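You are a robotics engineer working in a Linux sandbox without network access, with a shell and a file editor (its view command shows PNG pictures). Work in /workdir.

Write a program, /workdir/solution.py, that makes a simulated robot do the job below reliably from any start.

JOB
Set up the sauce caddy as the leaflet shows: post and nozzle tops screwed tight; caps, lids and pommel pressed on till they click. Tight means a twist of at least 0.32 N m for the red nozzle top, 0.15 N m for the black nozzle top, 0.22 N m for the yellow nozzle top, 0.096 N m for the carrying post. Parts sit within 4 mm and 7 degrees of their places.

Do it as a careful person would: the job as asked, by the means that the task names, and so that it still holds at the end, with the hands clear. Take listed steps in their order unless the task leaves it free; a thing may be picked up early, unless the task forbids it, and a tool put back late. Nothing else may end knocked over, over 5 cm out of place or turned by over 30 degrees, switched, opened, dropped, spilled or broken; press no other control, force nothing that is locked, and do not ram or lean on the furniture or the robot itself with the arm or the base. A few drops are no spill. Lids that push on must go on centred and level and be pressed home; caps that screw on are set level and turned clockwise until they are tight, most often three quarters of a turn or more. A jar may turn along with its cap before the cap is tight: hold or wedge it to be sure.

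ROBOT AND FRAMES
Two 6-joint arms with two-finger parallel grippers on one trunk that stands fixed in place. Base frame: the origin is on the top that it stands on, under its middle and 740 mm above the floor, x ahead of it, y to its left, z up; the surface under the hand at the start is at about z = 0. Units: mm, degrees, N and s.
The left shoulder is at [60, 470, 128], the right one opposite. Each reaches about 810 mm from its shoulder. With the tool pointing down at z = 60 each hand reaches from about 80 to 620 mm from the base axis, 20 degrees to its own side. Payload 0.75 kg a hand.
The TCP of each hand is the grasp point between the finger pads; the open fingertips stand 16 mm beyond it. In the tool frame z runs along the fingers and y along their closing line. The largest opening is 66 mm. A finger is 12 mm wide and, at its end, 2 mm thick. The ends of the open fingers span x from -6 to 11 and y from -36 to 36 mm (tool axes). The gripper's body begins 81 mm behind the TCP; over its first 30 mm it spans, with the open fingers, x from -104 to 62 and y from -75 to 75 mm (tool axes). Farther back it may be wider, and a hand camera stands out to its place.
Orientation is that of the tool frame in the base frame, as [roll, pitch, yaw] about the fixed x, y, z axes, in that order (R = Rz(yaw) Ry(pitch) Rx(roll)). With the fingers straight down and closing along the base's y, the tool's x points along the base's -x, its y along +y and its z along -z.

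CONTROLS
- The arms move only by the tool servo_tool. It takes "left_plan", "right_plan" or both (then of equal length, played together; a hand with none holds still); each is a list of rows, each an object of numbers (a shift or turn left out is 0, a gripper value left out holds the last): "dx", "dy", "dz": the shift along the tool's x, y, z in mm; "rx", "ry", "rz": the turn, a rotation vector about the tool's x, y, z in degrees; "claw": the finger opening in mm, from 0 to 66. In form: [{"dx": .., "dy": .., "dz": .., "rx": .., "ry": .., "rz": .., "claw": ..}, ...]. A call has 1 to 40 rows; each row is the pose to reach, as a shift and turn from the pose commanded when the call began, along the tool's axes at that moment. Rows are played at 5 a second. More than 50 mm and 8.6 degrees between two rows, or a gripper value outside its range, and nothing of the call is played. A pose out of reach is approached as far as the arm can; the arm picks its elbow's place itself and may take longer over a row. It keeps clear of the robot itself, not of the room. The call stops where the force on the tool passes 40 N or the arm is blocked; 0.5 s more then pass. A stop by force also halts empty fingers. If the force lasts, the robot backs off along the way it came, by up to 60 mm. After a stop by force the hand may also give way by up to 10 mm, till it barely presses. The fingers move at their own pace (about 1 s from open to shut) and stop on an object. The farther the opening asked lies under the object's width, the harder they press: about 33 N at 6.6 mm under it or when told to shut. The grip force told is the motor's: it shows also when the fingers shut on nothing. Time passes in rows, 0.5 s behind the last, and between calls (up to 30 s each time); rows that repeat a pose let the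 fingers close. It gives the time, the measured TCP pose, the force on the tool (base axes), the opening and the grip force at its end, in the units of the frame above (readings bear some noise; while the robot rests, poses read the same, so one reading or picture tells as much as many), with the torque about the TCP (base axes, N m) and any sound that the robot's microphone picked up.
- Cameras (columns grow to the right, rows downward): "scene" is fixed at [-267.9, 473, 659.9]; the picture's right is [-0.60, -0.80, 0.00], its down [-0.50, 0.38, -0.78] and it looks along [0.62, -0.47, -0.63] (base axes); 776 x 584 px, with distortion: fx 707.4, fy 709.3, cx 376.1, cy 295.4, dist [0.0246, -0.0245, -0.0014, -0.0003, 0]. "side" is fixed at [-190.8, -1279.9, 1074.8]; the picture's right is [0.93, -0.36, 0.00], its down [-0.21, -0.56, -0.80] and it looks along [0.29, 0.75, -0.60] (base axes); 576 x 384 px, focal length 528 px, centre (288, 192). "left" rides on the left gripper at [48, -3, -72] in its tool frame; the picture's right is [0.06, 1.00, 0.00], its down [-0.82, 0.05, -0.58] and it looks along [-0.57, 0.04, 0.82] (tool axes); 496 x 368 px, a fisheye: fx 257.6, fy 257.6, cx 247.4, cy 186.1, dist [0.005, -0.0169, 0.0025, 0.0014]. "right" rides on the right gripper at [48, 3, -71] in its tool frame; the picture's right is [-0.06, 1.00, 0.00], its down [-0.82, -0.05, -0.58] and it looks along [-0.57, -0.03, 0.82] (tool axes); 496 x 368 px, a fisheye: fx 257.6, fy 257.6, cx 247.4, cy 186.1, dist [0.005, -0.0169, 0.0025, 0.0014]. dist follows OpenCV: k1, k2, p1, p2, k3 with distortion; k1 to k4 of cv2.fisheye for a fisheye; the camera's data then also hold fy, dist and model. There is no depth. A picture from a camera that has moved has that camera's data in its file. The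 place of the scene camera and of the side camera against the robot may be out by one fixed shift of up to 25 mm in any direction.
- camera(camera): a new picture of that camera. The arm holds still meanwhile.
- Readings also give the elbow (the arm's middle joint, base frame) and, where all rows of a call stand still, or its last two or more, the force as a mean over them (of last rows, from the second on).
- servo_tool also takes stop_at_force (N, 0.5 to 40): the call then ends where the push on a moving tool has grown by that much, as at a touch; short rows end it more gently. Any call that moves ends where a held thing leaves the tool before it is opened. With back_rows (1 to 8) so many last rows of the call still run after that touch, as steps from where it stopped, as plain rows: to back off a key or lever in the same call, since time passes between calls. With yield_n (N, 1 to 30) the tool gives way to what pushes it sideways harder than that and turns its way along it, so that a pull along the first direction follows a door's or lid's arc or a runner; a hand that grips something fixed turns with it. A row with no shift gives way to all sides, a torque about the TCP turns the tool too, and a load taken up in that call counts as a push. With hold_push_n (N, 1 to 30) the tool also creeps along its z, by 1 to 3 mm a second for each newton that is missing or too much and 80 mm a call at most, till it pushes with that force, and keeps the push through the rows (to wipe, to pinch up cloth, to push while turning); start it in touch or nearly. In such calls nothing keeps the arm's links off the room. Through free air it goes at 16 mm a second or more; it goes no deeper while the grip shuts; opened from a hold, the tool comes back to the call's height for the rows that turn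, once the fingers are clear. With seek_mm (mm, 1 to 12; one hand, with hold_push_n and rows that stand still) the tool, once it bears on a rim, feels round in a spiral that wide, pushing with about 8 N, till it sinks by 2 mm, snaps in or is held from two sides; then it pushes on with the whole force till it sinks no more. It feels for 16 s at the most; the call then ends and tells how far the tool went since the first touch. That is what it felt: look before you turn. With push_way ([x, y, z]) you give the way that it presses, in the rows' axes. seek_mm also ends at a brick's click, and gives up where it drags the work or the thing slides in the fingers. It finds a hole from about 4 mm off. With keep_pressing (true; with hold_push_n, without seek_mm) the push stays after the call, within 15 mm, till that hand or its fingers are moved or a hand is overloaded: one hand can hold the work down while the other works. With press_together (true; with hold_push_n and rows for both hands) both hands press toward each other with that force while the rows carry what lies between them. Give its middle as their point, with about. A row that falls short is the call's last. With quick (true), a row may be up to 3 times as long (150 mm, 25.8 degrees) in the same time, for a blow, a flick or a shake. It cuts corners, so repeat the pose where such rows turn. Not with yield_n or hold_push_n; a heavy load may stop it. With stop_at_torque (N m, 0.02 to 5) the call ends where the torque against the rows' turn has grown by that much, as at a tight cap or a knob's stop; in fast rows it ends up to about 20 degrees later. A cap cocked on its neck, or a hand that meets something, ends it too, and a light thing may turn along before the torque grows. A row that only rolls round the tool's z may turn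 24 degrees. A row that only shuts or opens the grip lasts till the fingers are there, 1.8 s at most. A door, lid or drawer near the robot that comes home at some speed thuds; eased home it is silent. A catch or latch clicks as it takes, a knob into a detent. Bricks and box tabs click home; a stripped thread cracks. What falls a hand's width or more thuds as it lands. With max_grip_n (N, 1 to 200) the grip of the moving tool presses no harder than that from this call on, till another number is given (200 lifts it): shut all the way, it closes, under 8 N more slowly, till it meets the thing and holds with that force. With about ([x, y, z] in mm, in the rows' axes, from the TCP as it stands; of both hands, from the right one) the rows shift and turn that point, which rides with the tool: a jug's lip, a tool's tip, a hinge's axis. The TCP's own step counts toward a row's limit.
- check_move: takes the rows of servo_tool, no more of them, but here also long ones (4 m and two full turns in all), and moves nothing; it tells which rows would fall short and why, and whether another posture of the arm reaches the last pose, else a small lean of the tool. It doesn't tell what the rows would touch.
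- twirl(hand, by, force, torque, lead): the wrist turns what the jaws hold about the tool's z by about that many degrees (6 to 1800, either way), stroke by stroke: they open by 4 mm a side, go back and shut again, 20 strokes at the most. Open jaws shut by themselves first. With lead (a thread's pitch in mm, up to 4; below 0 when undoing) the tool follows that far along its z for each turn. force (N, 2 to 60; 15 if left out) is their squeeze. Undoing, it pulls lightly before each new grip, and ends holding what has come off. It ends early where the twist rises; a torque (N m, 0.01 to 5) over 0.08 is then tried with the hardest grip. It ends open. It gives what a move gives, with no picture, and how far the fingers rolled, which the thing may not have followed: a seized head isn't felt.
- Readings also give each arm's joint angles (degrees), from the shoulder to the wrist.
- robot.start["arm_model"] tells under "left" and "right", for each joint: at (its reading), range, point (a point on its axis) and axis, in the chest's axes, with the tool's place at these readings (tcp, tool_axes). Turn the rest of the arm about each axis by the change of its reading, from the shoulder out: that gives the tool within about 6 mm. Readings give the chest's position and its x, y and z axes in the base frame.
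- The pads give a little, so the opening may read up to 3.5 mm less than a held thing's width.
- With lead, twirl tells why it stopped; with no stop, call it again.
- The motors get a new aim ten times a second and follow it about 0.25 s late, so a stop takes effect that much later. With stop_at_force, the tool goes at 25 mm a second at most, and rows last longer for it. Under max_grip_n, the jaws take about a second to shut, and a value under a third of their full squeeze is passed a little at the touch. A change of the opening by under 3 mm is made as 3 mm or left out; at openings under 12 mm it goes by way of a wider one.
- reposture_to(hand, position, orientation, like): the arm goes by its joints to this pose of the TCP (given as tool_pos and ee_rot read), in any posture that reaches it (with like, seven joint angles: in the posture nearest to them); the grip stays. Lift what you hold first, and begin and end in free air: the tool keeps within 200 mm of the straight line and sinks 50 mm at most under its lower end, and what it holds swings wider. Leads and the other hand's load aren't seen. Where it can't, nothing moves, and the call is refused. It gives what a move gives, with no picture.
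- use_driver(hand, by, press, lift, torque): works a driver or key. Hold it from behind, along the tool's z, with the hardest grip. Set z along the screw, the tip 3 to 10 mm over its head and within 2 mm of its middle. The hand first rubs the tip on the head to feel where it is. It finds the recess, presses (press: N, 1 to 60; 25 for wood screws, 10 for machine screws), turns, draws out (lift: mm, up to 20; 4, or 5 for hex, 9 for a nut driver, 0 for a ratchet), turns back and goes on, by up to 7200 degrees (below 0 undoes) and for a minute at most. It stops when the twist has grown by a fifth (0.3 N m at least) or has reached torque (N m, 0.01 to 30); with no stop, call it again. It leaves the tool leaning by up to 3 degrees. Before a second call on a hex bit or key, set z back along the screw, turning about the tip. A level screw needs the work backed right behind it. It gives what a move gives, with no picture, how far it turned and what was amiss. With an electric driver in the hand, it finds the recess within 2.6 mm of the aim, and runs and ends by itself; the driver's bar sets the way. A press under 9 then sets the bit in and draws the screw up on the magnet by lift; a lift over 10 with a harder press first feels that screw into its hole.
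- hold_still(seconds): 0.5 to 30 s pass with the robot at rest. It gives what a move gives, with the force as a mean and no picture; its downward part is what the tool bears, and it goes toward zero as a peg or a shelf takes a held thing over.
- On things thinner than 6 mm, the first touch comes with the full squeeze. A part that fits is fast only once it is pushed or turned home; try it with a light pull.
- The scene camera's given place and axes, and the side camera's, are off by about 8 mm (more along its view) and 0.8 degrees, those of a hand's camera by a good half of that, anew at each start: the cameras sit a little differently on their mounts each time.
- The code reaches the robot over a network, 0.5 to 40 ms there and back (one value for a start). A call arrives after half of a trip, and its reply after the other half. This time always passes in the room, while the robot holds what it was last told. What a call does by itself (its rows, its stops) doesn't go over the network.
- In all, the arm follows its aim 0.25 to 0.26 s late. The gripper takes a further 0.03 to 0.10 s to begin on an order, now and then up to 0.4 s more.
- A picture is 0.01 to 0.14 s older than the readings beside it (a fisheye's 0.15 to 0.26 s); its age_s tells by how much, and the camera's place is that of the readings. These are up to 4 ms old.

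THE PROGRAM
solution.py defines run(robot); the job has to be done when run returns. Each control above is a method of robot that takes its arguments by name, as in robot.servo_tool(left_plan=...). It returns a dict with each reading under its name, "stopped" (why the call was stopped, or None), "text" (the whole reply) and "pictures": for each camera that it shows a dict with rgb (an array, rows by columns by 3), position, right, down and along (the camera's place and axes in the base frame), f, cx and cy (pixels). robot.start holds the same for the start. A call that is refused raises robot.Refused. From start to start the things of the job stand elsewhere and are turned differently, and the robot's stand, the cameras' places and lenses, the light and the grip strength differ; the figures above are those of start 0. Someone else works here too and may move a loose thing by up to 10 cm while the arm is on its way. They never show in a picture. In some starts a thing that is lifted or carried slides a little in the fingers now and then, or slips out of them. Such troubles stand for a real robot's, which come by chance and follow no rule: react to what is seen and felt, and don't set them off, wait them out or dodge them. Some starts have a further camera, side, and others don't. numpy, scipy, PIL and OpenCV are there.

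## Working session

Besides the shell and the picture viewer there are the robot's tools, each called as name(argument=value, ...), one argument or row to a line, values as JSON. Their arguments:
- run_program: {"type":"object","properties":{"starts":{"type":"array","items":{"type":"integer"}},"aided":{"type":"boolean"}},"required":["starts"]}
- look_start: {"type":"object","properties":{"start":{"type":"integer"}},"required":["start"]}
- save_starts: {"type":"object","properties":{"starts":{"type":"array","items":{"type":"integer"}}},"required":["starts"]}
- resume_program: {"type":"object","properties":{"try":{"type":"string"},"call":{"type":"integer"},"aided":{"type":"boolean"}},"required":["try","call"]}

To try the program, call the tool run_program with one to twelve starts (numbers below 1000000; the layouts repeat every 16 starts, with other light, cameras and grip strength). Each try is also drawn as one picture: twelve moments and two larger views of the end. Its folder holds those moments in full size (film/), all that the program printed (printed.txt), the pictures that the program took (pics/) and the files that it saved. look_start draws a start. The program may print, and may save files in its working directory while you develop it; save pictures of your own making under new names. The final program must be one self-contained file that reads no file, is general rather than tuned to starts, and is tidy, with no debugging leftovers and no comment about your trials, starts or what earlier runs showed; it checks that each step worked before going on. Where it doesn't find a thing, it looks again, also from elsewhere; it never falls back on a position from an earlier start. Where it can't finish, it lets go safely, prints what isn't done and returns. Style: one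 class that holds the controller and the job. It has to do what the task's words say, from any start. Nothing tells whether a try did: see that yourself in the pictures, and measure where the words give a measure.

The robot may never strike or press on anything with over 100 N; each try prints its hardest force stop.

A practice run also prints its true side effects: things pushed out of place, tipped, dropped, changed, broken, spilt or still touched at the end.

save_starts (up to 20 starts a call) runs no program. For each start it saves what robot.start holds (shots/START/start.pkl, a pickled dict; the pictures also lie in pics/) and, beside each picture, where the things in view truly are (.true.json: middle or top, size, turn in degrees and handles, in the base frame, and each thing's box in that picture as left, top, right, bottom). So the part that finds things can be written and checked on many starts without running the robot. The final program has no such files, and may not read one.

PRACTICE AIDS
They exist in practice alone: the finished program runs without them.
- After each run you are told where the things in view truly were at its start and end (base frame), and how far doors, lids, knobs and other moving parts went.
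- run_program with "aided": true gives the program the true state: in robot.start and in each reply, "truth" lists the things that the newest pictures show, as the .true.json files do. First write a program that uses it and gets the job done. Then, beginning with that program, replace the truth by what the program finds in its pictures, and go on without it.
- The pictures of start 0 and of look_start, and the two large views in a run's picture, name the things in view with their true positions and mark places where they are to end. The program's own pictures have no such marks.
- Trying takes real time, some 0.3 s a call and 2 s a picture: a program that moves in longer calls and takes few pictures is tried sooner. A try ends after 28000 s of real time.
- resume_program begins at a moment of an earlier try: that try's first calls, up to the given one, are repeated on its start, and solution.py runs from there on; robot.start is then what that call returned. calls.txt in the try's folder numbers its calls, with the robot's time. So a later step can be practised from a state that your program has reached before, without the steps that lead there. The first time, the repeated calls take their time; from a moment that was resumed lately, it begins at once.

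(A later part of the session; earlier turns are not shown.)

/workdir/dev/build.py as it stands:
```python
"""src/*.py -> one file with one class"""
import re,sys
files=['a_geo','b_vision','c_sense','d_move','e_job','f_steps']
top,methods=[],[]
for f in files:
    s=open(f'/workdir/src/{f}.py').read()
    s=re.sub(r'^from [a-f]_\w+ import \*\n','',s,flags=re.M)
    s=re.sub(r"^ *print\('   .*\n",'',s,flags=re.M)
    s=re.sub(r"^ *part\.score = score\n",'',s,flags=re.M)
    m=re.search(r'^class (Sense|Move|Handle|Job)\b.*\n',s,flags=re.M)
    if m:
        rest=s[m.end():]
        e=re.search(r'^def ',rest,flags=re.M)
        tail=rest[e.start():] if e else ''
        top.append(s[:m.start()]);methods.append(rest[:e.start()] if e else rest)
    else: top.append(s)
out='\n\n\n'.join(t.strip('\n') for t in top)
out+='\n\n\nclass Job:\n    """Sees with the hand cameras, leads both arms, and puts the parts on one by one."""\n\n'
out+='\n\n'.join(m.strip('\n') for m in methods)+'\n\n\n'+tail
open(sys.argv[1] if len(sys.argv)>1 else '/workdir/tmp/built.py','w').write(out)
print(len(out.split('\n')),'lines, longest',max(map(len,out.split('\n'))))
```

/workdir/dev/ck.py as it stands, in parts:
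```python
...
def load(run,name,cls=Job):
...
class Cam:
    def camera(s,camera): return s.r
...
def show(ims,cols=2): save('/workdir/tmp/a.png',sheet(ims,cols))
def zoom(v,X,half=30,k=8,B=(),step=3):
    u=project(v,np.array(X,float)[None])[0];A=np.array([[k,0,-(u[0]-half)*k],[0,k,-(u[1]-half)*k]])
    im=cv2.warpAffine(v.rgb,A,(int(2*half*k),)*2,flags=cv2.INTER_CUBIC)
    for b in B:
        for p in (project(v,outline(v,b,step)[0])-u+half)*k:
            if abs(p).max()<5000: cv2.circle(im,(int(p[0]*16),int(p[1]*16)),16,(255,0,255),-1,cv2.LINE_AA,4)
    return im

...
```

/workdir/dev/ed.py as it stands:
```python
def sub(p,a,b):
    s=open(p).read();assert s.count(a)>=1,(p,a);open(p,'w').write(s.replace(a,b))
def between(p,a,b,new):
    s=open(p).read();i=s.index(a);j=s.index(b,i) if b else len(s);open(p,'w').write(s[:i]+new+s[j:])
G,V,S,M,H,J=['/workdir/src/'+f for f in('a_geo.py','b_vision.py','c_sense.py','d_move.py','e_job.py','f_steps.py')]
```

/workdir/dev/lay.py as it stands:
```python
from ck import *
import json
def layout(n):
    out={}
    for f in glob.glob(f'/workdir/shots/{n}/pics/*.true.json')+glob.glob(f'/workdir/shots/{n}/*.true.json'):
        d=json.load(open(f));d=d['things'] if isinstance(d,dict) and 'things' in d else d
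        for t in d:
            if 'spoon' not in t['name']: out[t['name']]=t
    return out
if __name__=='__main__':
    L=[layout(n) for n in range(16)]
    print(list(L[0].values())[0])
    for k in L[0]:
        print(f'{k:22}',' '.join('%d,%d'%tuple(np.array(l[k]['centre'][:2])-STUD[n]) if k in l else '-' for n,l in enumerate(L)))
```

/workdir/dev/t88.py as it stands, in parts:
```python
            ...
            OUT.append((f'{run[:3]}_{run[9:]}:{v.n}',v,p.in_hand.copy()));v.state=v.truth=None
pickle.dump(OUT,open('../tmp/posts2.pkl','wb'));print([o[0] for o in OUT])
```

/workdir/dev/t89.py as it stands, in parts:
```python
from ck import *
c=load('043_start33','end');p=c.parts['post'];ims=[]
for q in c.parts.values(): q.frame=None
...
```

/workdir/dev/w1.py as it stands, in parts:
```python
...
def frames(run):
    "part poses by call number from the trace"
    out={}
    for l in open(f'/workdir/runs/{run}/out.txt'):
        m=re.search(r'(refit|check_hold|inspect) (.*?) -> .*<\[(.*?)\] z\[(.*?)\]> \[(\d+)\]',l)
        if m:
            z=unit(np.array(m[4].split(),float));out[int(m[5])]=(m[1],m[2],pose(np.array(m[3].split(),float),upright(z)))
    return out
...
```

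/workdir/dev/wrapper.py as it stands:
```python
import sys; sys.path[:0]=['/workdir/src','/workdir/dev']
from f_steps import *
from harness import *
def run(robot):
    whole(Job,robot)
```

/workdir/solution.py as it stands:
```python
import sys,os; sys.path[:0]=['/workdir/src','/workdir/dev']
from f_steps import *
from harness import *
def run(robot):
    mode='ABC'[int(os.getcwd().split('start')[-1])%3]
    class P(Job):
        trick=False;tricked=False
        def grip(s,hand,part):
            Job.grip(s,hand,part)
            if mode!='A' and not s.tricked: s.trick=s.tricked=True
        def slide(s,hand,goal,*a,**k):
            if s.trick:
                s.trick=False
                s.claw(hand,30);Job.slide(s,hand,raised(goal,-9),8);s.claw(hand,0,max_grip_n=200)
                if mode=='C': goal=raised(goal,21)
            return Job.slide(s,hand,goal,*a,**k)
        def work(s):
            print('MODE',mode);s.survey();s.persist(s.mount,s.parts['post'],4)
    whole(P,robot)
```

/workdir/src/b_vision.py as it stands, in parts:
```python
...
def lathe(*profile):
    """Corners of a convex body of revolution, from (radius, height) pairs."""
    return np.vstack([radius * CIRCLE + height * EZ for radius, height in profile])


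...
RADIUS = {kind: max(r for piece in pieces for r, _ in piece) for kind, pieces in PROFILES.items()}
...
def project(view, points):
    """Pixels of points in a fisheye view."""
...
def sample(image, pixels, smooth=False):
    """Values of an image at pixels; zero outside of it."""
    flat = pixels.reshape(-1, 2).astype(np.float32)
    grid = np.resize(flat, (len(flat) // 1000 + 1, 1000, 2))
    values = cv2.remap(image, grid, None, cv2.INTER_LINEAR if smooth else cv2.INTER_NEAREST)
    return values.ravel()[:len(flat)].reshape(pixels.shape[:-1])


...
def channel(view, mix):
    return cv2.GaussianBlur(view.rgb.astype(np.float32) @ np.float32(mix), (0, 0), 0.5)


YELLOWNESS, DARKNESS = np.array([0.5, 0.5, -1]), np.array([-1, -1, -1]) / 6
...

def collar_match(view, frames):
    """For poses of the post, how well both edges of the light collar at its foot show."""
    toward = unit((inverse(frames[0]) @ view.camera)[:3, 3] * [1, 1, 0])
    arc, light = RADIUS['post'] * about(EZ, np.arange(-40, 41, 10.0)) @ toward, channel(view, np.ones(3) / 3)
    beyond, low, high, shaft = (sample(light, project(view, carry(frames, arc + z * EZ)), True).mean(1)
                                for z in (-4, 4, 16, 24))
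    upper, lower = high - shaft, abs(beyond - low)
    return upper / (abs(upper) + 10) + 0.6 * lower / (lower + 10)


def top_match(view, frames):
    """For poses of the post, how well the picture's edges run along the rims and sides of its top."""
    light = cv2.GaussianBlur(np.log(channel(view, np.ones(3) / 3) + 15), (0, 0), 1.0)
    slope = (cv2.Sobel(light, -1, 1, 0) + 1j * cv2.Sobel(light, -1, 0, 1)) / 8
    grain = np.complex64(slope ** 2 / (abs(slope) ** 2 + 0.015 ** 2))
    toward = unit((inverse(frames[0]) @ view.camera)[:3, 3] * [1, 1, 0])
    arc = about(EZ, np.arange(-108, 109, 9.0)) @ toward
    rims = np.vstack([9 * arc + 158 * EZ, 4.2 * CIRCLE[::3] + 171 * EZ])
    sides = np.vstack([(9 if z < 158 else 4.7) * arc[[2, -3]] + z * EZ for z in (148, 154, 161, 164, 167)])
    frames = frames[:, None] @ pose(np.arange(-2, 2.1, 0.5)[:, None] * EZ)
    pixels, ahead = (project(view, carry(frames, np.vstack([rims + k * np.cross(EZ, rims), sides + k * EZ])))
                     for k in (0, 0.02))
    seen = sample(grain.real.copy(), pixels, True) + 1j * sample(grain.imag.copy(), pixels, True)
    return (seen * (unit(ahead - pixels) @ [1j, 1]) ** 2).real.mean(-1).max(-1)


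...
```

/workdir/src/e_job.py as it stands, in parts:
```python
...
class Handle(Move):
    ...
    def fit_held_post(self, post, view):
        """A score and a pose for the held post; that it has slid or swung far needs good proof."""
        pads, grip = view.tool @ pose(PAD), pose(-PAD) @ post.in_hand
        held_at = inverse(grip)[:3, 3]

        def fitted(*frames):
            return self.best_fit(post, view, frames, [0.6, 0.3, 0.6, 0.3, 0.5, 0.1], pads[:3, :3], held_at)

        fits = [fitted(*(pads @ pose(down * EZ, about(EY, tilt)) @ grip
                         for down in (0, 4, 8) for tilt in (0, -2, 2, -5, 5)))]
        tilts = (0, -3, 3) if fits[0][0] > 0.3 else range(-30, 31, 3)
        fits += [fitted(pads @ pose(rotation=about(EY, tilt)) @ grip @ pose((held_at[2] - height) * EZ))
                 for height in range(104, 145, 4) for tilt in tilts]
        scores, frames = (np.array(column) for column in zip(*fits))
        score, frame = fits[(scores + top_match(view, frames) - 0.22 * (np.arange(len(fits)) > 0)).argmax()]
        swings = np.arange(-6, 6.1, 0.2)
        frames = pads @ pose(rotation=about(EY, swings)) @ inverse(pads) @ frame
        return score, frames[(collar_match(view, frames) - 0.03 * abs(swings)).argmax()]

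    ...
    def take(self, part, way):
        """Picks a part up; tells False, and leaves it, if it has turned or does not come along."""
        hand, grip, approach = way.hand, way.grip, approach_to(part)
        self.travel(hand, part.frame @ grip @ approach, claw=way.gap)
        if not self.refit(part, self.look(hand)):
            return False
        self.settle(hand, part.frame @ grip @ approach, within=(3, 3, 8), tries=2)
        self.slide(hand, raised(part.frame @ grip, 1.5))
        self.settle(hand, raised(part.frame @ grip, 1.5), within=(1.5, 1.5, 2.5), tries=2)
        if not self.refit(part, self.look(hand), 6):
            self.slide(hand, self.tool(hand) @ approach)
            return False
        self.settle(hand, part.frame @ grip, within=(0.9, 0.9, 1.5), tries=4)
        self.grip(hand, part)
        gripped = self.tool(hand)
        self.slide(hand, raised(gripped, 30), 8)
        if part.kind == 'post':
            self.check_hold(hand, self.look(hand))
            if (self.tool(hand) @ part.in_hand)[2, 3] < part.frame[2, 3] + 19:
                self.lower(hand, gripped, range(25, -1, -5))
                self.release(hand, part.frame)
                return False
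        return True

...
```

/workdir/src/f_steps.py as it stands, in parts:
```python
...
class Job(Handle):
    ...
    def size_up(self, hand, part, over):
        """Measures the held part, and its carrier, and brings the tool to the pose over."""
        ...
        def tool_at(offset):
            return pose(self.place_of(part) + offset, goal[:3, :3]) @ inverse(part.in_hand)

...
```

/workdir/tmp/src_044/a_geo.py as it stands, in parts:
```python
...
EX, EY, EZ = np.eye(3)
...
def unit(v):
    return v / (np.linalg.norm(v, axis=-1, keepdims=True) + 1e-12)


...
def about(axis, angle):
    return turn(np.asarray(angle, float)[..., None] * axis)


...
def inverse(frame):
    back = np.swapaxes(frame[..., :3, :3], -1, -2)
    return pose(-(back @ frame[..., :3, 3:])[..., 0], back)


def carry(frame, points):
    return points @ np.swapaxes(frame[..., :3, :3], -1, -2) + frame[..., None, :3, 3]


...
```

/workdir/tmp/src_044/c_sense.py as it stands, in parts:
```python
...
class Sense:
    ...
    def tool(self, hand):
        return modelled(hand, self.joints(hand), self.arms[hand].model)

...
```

View /workdir/tmp/a.png

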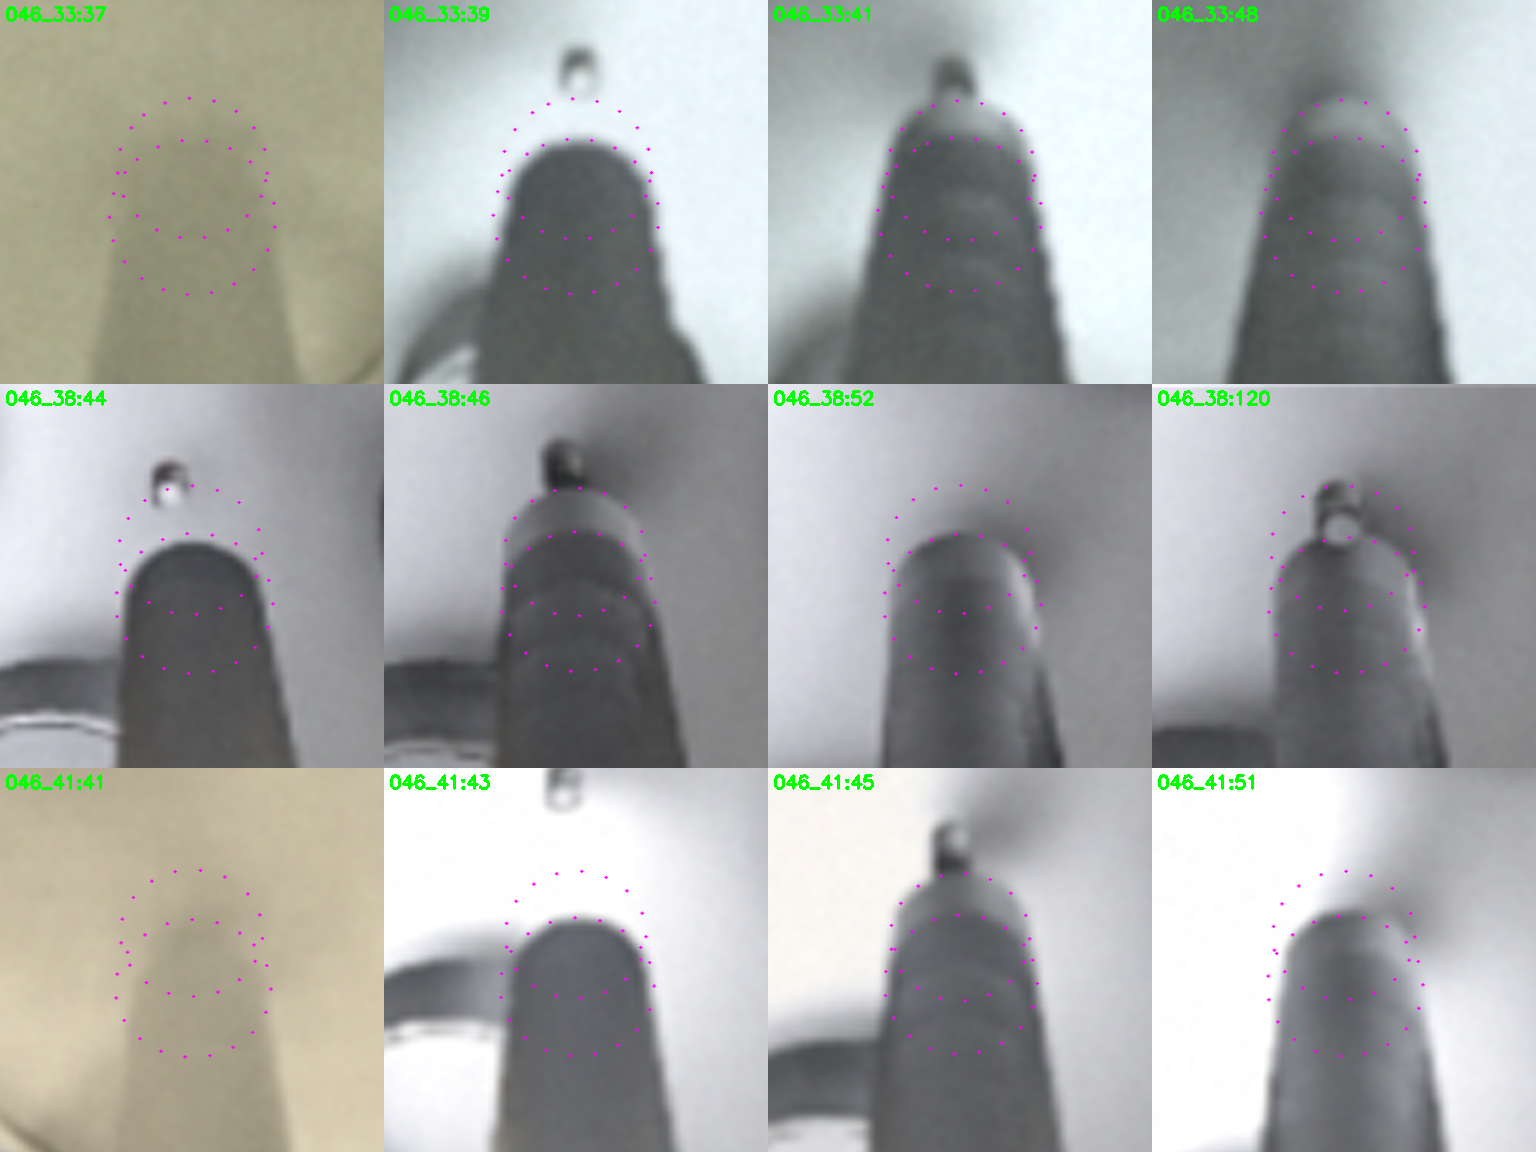

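```bash
cd /workdir
cd dev; export OMP_NUM_THREADS=1 OPENBLAS_NUM_THREADS=1; cat > t90.py <<'E'
from ck import *
import e_job
c=load('043_start33','end');p=c.parts['post'];ims=[]
for q in c.parts.values(): q.frame=None
P=pickle.load(open('../tmp/posts2.pkl','rb'))
collar=e_job.collar_match
def plain(view,frames):
    toward = unit((inverse(frames[0]) @ view.camera)[:3, 3] * [1, 1, 0])
    arc, light = RADIUS['post'] * about(EZ, np.arange(-50, 51, 10.0)) @ toward, channel(view, np.ones(3) / 3)
    beyond, on = (sample(light, project(view, carry(frames, arc*k)), True).mean(1) for k in (1.12,.88))
    d=abs(beyond-on);plain.d=d.max()
    return d/d.max()
def none(view,frames): return np.zeros(len(frames))
last={}
for name,v,old in P:
    run=name.split(':')[0];c.arms[v.hand].held=p;row=f'{name:11} z {(v.tool@old)[2,3]-18:4.0f}'
    h=(v.tool@old)[2,3]-18;far=np.hypot(*(v.tool@old)[:2,3])>50
    for m in (collar,none,plain):
        e_job.collar_match=m;p.in_hand=last.get(run,old) if not far else old
        s,f=c.fit_held_post(p,v);g=inverse(v.tool)@f;row+=f' | {s:.2f} {g[:3,3]}'
        if m is none and far: last[run]=g
    if not far: last[run]=g
    print(row,f'contrast {plain.d:.0f}', 'peg' if far else '')
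    if not far and h>45:
        B=[carry(f,lathe((9,0),(9,.01)))]
        im=zoom(v,carry(f,10*EZ[None])[0],32,4,B,4);cv2.putText(im,name,(5,20),0,.6,(0,255,0),2);ims.append(im)
show(ims,5)
E
python t90.py
```

```text
046_33:37   z   17 | 0.49 [  8.6  -1.1 118.5] | 0.49 [  1.8  -1.1 118.8] | 0.49 [  5.2  -1.1 118.7] contrast 6 peg
046_33:39   z   61 | 0.48 [  7.1  -1.2 118.2] | 0.48 [  0.7  -1.2 118.4] | 0.48 [  1.5  -1.2 118.4] contrast 117 
046_33:41   z   25 | 0.58 [  1.7  -1.  118.7] | 0.58 [  1.7  -1.  118.7] | 0.58 [  1.3  -1.  118.7] contrast 37 
046_33:48   z    1 | 0.56 [  3.8  -0.3 118.2] | 0.56 [  2.7  -0.3 118.2] | 0.56 [ -1.   -0.3 118.2] contrast 25 
046_34:43   z   21 | 0.45 [  8.    0.7 134.1] | 0.45 [  7.5   0.7 134.1] | 0.45 [  7.5   0.7 134.1] contrast 6 peg
046_34:56   z   17 | 0.64 [  5.3   0.1 114.3] | 0.64 [ -3.7   0.1 114.4] | 0.64 [  7.1   0.1 114.2] contrast 7 peg
046_34:58   z   64 | 0.74 [  8.8  -0.4 114.2] | 0.74 [  1.2  -0.4 114.5] | 0.74 [  2.7  -0.4 114.5] contrast 133 
046_34:60   z   24 | 0.82 [  2.4  -0.3 114.4] | 0.82 [  2.4  -0.3 114.4] | 0.82 [ -1.2  -0.3 114.4] contrast 41 
046_34:70   z    3 | 0.83 [ -0.7  -0.8 114.2] | 0.83 [ -0.7  -0.8 114.2] | 0.83 [ -1.   -0.8 114.2] contrast 25 
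046_35:40   z   41 | 0.61 [  6.7   0.4 137.9] | 0.61 [ -4.    0.4 138. ] | 0.61 [  2.7   0.4 138.1] contrast 8 peg
046_35:42   z   58 | 0.70 [  5.1   0.2 138.9] | 0.70 [  1.5   0.2 138.9] | 0.70 [  2.    0.2 138.9] contrast 124 
046_35:44   z   24 | 0.66 [  2.5   0.  138.5] | 0.66 [ -1.1   0.  138.5] | 0.66 [ -1.1   0.  138.5] contrast 40 
046_35:49   z    4 | 0.71 [  2.   -0.9 138. ] | 0.71 [ -1.1  -0.9 138. ] | 0.71 [ -1.1  -0.9 138. ] contrast 28 
046_37:39   z   21 | 0.54 [  9.1  -0.3 138.1] | 0.54 [  0.2  -0.3 138.3] | 0.54 [  5.1  -0.3 138.3] contrast 9 peg
046_37:53   z   19 | 0.46 [  7.6   1.2 117.6] | 0.46 [  0.5   1.2 117.9] | 0.46 [  3.1   1.2 117.8] contrast 7 peg
046_37:55   z   59 | 0.57 [  6.4   1.  117.7] | 0.57 [  0.4   1.  117.9] | 0.57 [  0.4   1.  117.9] contrast 141 
046_37:57   z   25 | 0.62 [  1.5   0.9 117.7] | 0.62 [  0.3   0.9 117.7] | 0.62 [ -3.    0.9 117.7] contrast 40 
046_37:62   z    2 | 0.64 [ -3.2   0.3 117.3] | 0.64 [ -2.8   0.3 117.3] | 0.64 [ -3.6   0.3 117.3] contrast 25 
046_38:42   z   43 | 0.76 [ 24.2  -0.2 136.2] | 0.76 [ 24.2  -0.2 136.2] | 0.76 [ 28.1  -0.2 135.4] contrast 14 peg
046_38:44   z   62 | 0.77 [ 31.9   0.1 134.5] | 0.77 [ 24.    0.1 136.2] | 0.77 [ 24.    0.1 136.2] contrast 105 
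046_38:46   z   23 | 0.75 [ 24.7   0.2 136.3] | 0.75 [ 24.2   0.2 136.4] | 0.75 [ 18.9   0.2 137.3] contrast 35 
046_38:52   z    3 | 0.72 [ 33.2   0.4 134.7] | 0.72 [ 26.7   0.4 136.2] | 0.72 [ 26.7   0.4 136.2] contrast 33 
046_38:55   z   24 | 0.69 [ 27.    0.3 143.8] | 0.69 [ 27.    0.3 143.8] | 0.69 [ 21.4   0.3 144.8] contrast 33 
046_38:62   z   23 | 0.75 [ 28.3   0.4 143.1] | 0.75 [ 27.8   0.4 143.2] | 0.75 [ 22.7   0.4 144.2] contrast 30 
046_38:72   z   23 | 0.70 [ 31.3   0.6 142.4] | 0.70 [ 32.2   0.6 142.2] | 0.70 [ 25.3   0.6 143.7] contrast 34 
046_38:80   z   25 | 0.73 [ 33.    0.6 141.2] | 0.73 [ 27.    0.6 142.6] | 0.73 [ 27.    0.6 142.6] contrast 37 
046_38:89   z   24 | 0.71 [ 33.7   0.4 140.6] | 0.71 [ 28.2   0.4 141.9] | 0.71 [ 28.2   0.4 141.9] contrast 34 
046_38:98   z   23 | 0.73 [ 36.9   0.2 140.4] | 0.73 [ 36.5   0.2 140.5] | 0.73 [ 30.1   0.2 142.1] contrast 37 
046_38:108  z   24 | 0.72 [ 35.6   0.2 140.3] | 0.72 [ 30.1   0.2 141.6] | 0.72 [ 29.7   0.2 141.7] contrast 31 
046_38:115  z   25 | 0.72 [ 37.5  -0.2 139.2] | 0.72 [ 31.7  -0.2 140.7] | 0.72 [ 31.7  -0.2 140.7] contrast 38 
046_38:120  z   -1 | 0.69 [ 44.   -0.3 137.6] | 0.69 [ 37.2  -0.3 139.7] | 0.69 [ 36.8  -0.3 139.8] contrast 25 
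046_39:39   z   20 | 0.57 [ 11.6  -0.3 114.3] | 0.57 [  0.7  -0.3 114.9] | 0.57 [  5.5  -0.3 114.8] contrast 7 peg
046_39:41   z   59 | 0.61 [  8.1  -0.6 114.6] | 0.61 [  2.3  -0.6 114.9] | 0.61 [  2.3  -0.6 114.9] contrast 116 
046_39:43   z   28 | 0.62 [  2.2  -0.5 115. ] | 0.62 [  2.2  -0.5 115. ] | 0.62 [  1.8  -0.5 115. ] contrast 39 
046_39:50   z    2 | 0.59 [  1.9  -1.  114.9] | 0.59 [  0.   -1.  114.9] | 0.59 [  2.2  -1.  114.9] contrast 33 
046_40:38   z   21 | 0.67 [  4.8   0.  135.1] | 0.67 [ -6.5   0.  135. ] | 0.67 [  3.5   0.  135.2] contrast 6 peg
046_40:51   z   20 | 0.49 [  5.8   0.4 117.9] | 0.49 [  2.1   0.4 118. ] | 0.49 [  4.3   0.4 117.9] contrast 5 peg
046_40:53   z   59 | 0.65 [  6.1   0.  117.6] | 0.65 [  0.8   0.  117.7] | 0.65 [  0.8   0.  117.7] contrast 71 
046_40:55   z   25 | 0.63 [  1.4   0.  117.5] | 0.63 [  1.1   0.  117.5] | 0.63 [ -3.    0.  117.5] contrast 27 
046_40:62   z    2 | 0.65 [  3.4  -0.  118.7] | 0.65 [  3.4  -0.  118.7] | 0.65 [ -1.5  -0.  118.7] contrast 25 
046_41:41   z   40 | 0.67 [ 37.2  -0.9 133.1] | 0.67 [ 26.8  -0.9 135.7] | 0.67 [ 29.8  -0.9 135.1] contrast 7 peg
046_41:43   z   57 | 0.74 [ 33.3  -0.8 134. ] | 0.74 [ 26.8  -0.8 135.6] | 0.74 [ 26.8  -0.8 135.6] contrast 120 
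046_41:45   z   25 | 0.67 [ 27.   -0.8 134.5] | 0.67 [ 24.8  -0.8 135. ] | 0.67 [ 26.5  -0.8 134.6] contrast 41 
046_41:51   z    4 | 0.76 [ 33.8  -0.9 132.4] | 0.76 [ 23.   -0.9 134.9] | 0.76 [ 28.2  -0.9 133.8] contrast 59 
046_51:37   z   18 | 0.53 [  5.8  -0.9 118.4] | 0.53 [ -1.   -0.9 118.6] | 0.53 [  2.8  -0.9 118.5] contrast 6 peg
046_51:39   z   61 | 0.69 [  4.8  -0.8 118.2] | 0.69 [ -0.9  -0.8 118.2] | 0.69 [ -0.9  -0.8 118.2] contrast 80 
046_51:41   z   27 | 0.65 [ -0.6  -0.8 118.2] | 0.65 [ -1.   -0.8 118.2] | 0.65 [ -1.   -0.8 118.2] contrast 45 
046_51:49   z    2 | 0.83 [  0.9  -1.  117.2] | 0.83 [ -3.2  -1.  117.2] | 0.83 [  0.2  -1.  117.2] contrast 26 
```

View /workdir/tmp/a.png

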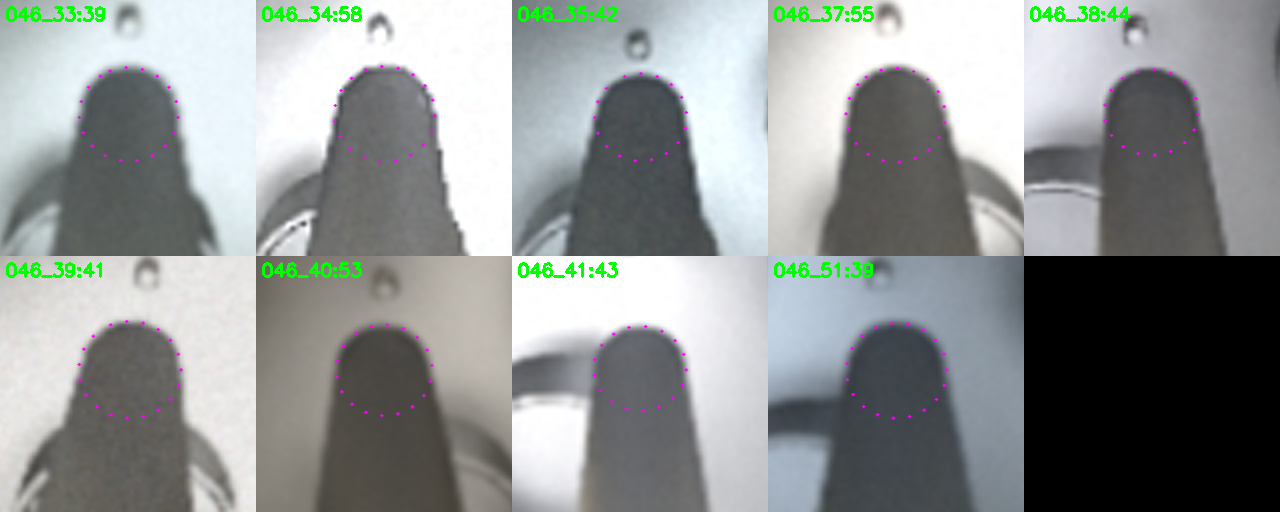

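```bash
cd /workdir/dev; export OMP_NUM_THREADS=1 OPENBLAS_NUM_THREADS=1; cat > e91.py <<'E'
from ed import *
between(V,'def collar_match','def top_match','''def near_side(view, frames, angles):
    """Directions round the post's axis, at these angles from the side that faces the camera."""
    return about(EZ, angles) @ unit((inverse(frames[0]) @ view.camera)[:3, 3] * [1, 1, 0])


def foot_contrast(view, frames):
    """For poses of the post, by how much the picture's brightness changes across the edge of its foot."""
    edge, light = RADIUS['post'] * near_side(view, frames, np.arange(-50, 51, 10.0)), channel(view, DARKNESS)
    beyond, on = (sample(light, project(view, carry(frames, k * edge)), True).mean(1) for k in (1.12, 0.88))
    return abs(beyond - on)


''')
sub(V,'''    toward = unit((inverse(frames[0]) @ view.camera)[:3, 3] * [1, 1, 0])
    arc = about(EZ, np.arange(-108, 109, 9.0)) @ toward
''','''    arc = near_side(view, frames, np.arange(-108, 109, 9.0))
''')
sub(H,"(collar_match(view, frames) - 0.03 * abs(swings))","(foot_contrast(view, frames) - abs(swings))")
sub(J,'''        if part.kind == 'post':
            self.size_up(hand, part, tool_at(60 * EZ))
        for _ in range(12):
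            self.size_up(hand, part, tool_at((hover + 9) * EZ))
''','''        height = 62 if part.kind == 'post' else hover + 9  # lower down the post's foot mirrors the plate
        for _ in range(12):
            self.size_up(hand, part, tool_at(height * EZ))
''')
E
python e91.py; cat > t91.py <<'E'
from ck import *
c=load('043_start33','end');p=c.parts['post']
for q in c.parts.values(): q.frame=None
P=pickle.load(open('../tmp/posts2.pkl','rb'));cur=None
for name,v,old in P:
    c.arms[v.hand].held=p;h=(v.tool@old)[2,3]-18;far=np.hypot(*(v.tool@old)[:2,3])>50
    if not far and 10<h<45: continue
    p.in_hand=old if far else cur
    s,f=c.fit_held_post(p,v);cur=inverse(v.tool)@f
    print(f'{name:11} z {h:4.0f} {s:.2f}',cur[:3,3],'peg' if far else f[:3,3])
E
python t91.py
```

```text
046_33:37   z   17 0.49 [  3.3  -1.1 118.8] peg
046_33:39   z   61 0.52 [  1.4  -1.1 118.6] [ 5.5 -3.4 79.1]
046_33:48   z    1 0.57 [ -0.7  -0.3 118.2] [ 3.7 -1.5 19.9]
046_34:43   z   21 0.45 [  7.5   0.7 134.1] peg
046_34:56   z   17 0.64 [ -4.5   0.1 114.3] peg
046_34:58   z   64 0.78 [  2.8  -0.4 114.3] [ 3.4 -0.7 81.9]
046_34:70   z    3 0.84 [ -1.   -0.9 114.2] [ 3.4 -2.3 22.1]
046_35:40   z   41 0.61 [  2.2   0.4 138.1] peg
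046_35:42   z   58 0.69 [  1.7   0.1 138.3] [ 4.6 -2.8 76. ]
046_35:49   z    4 0.67 [ -1.3  -0.8 138.3] [ 2.3 -1.7 22. ]
046_37:39   z   21 0.54 [  4.2  -0.3 138.3] peg
046_37:53   z   19 0.46 [  2.7   1.2 117.8] peg
046_37:55   z   59 0.53 [  0.6   1.  117.8] [ 4.6 -3.2 77.6]
046_37:62   z    2 0.62 [ -3.3   0.3 117.3] [ 3.2 -2.7 20.2]
046_38:42   z   43 0.76 [ 28.1  -0.2 135.4] peg
046_38:44   z   62 0.76 [ 24.2   0.1 136.4] [-0.6  4.8 79.6]
046_38:52   z    3 0.72 [ 26.6   0.4 136.2] [-0.4 -0.7 21.2]
046_38:120  z   -1 0.71 [ 44.2   0.  138.7] [-1.2  0.3 16.7]
046_39:39   z   20 0.57 [  5.5  -0.3 114.8] peg
046_39:41   z   59 0.59 [  2.1  -0.5 114.8] [ 3.3 -4.6 84.3]
046_39:50   z    2 0.67 [  2.   -0.7 115. ] [-0.7  0.2 22.4]
046_40:38   z   21 0.67 [ -6.5   0.  135. ] peg
046_40:51   z   20 0.49 [  2.1   0.4 118. ] peg
046_40:53   z   59 0.65 [  0.8   0.  117.7] [ 2.7 -3.3 77.6]
046_40:62   z    2 0.54 [ -1.    0.  117.4] [ 3.2 -2.2 20. ]
046_41:41   z   40 0.67 [ 26.8  -0.9 135.7] peg
046_41:43   z   57 0.74 [ 26.8  -0.8 135.6] [ 3.8 11.2 75.5]
046_41:51   z    4 0.78 [ 28.4  -0.9 134.6] [ 0.1 -0.1 21.4]
046_51:37   z   18 0.53 [ -0.6  -0.9 118.6] peg
046_51:39   z   61 0.69 [ -0.8  -0.8 118.3] [ 0.2  6.5 79.1]
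046_51:49   z    2 0.75 [  0.2  -1.  117.3] [ 0.5 -0.5 20.8]
```

```bash
cd /workdir; export OMP_NUM_THREADS=1 OPENBLAS_NUM_THREADS=1; python dev/build.py; python dev/names.py tmp/built.py; cd dev; python fake.py "[5,1]" 2>&1 | tail -8; cd ..; cp dev/wrapper.py solution.py; rm -rf tmp/src_047; cp -r src tmp/src_047
```

```text
2082 lines, longest 116
missing attrs set() | unused methods {'finish'} | unused globals set()
5 [ 327. -105.] left=['post', 'first spoon', 'pommel'] takes=35 blind=0 T=1815 cpu=114 ['r3/45', 'r2/-0', 'r5/-15', 'r8/45', 'r10/90', 'r7/135', 'r45/90', 'r35/72', 'r2/45', 'r3/45', 'r4/60', 'r5/30', 'r2/30', 'r4/45']
     TROUBLE mount post the post does not go in [150. -55.  94.]
     TROUBLE mount first spoon there is no way to take the first spoon [150.  15.  60.]
     TROUBLE mount second spoon there is no way to take the second spoon [150.  65.  60.]
1 [277. -55.] left=['post', 'first spoon', 'pommel'] takes=35 blind=0 T=1817 cpu=89 ['r3/45', 'r3/30', 'r3/45', 'r7/30', 'r7/-0', 'r11/60', 'r41/90', 'r35/72', 'r2/45', 'r2/30', 'r5/15', 'r4/30', 'r11/-60', 'r5/-15']
     TROUBLE mount post the post does not go in [150. -55.  94.]
     TROUBLE mount first spoon there is no way to take the first spoon [150.  15.  60.]
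     TROUBLE mount second spoon there is no way to take the second spoon [150.  65.  60.]
```

```bash
cd /workdir/dev; export OMP_NUM_THREADS=1 OPENBLAS_NUM_THREADS=1; grep -n "check_hold" fake.py
```

```text
80:    def check_hold(s,h,v): pass
```

```bash
cd /workdir/dev; export OMP_NUM_THREADS=1 OPENBLAS_NUM_THREADS=1; sed -i 's/def check_hold(s,h,v): pass/def check_hold(s,h,v): return True/' fake.py; (python fake.py "[5,1,8,12]" 2>&1 | cut -c1-150 > ../tmp/o1.txt & python fake.py "[2,7,9,15]" 2>&1 | cut -c1-150 > ../tmp/o2.txt; wait); cat ../tmp/o1.txt ../tmp/o2.txt
```

```text
5 [ 327. -105.] left=[] takes=26 blind=0 T=670 cpu=118 ['r3/45', 'r7/94', 'r12/94', 'r13/98']
     TROUBLE mount pommel the pommel did not click [  0.   0. 192.]
1 [277. -55.] left=[] takes=28 blind=0 T=710 cpu=67 ['r3/45', 'r7/94', 'r12/94', 'r13/98']
     TROUBLE mount pommel the pommel did not click [  0.   0. 192.]
8 [ 327. -105.] left=[] takes=27 blind=0 T=683 cpu=77 ['r3/15', 'r7/94', 'r12/94', 'r13/98']
     TROUBLE mount pommel the pommel did not click [  0.   0. 192.]
12 [327.  -5.] left=[] takes=25 blind=0 T=640 cpu=90 ['r6/45', 'r9/94', 'r14/94', 'r28/94']
     TROUBLE mount pommel the pommel did not click [  0.   0. 192.]
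2 [277. -55.] left=[] takes=26 blind=0 T=683 cpu=127 ['r3/-45', 'r7/94', 'r12/94', 'r13/98']
     TROUBLE mount pommel the pommel did not click [  0.   0. 192.]
7 [227.  -5.] left=[] takes=25 blind=0 T=663 cpu=186 ['r3/-30', 'r7/94', 'r12/94', 'r13/98']
     TROUBLE mount pommel the pommel did not click [  0.   0. 192.]
9 [277.  -5.] left=[] takes=29 blind=0 T=723 cpu=104 ['r4/45', 'r7/94', 'r12/94', 'r16/96']
     TROUBLE mount pommel the pommel did not click [  0.   0. 192.]
15 [227.  -5.] left=[] takes=25 blind=1 T=667 cpu=56 ['r3/60', 'r7/94', 'r12/94', 'r13/98']
     TROUBLE mount pommel the pommel did not click [  0.   0. 192.]
```

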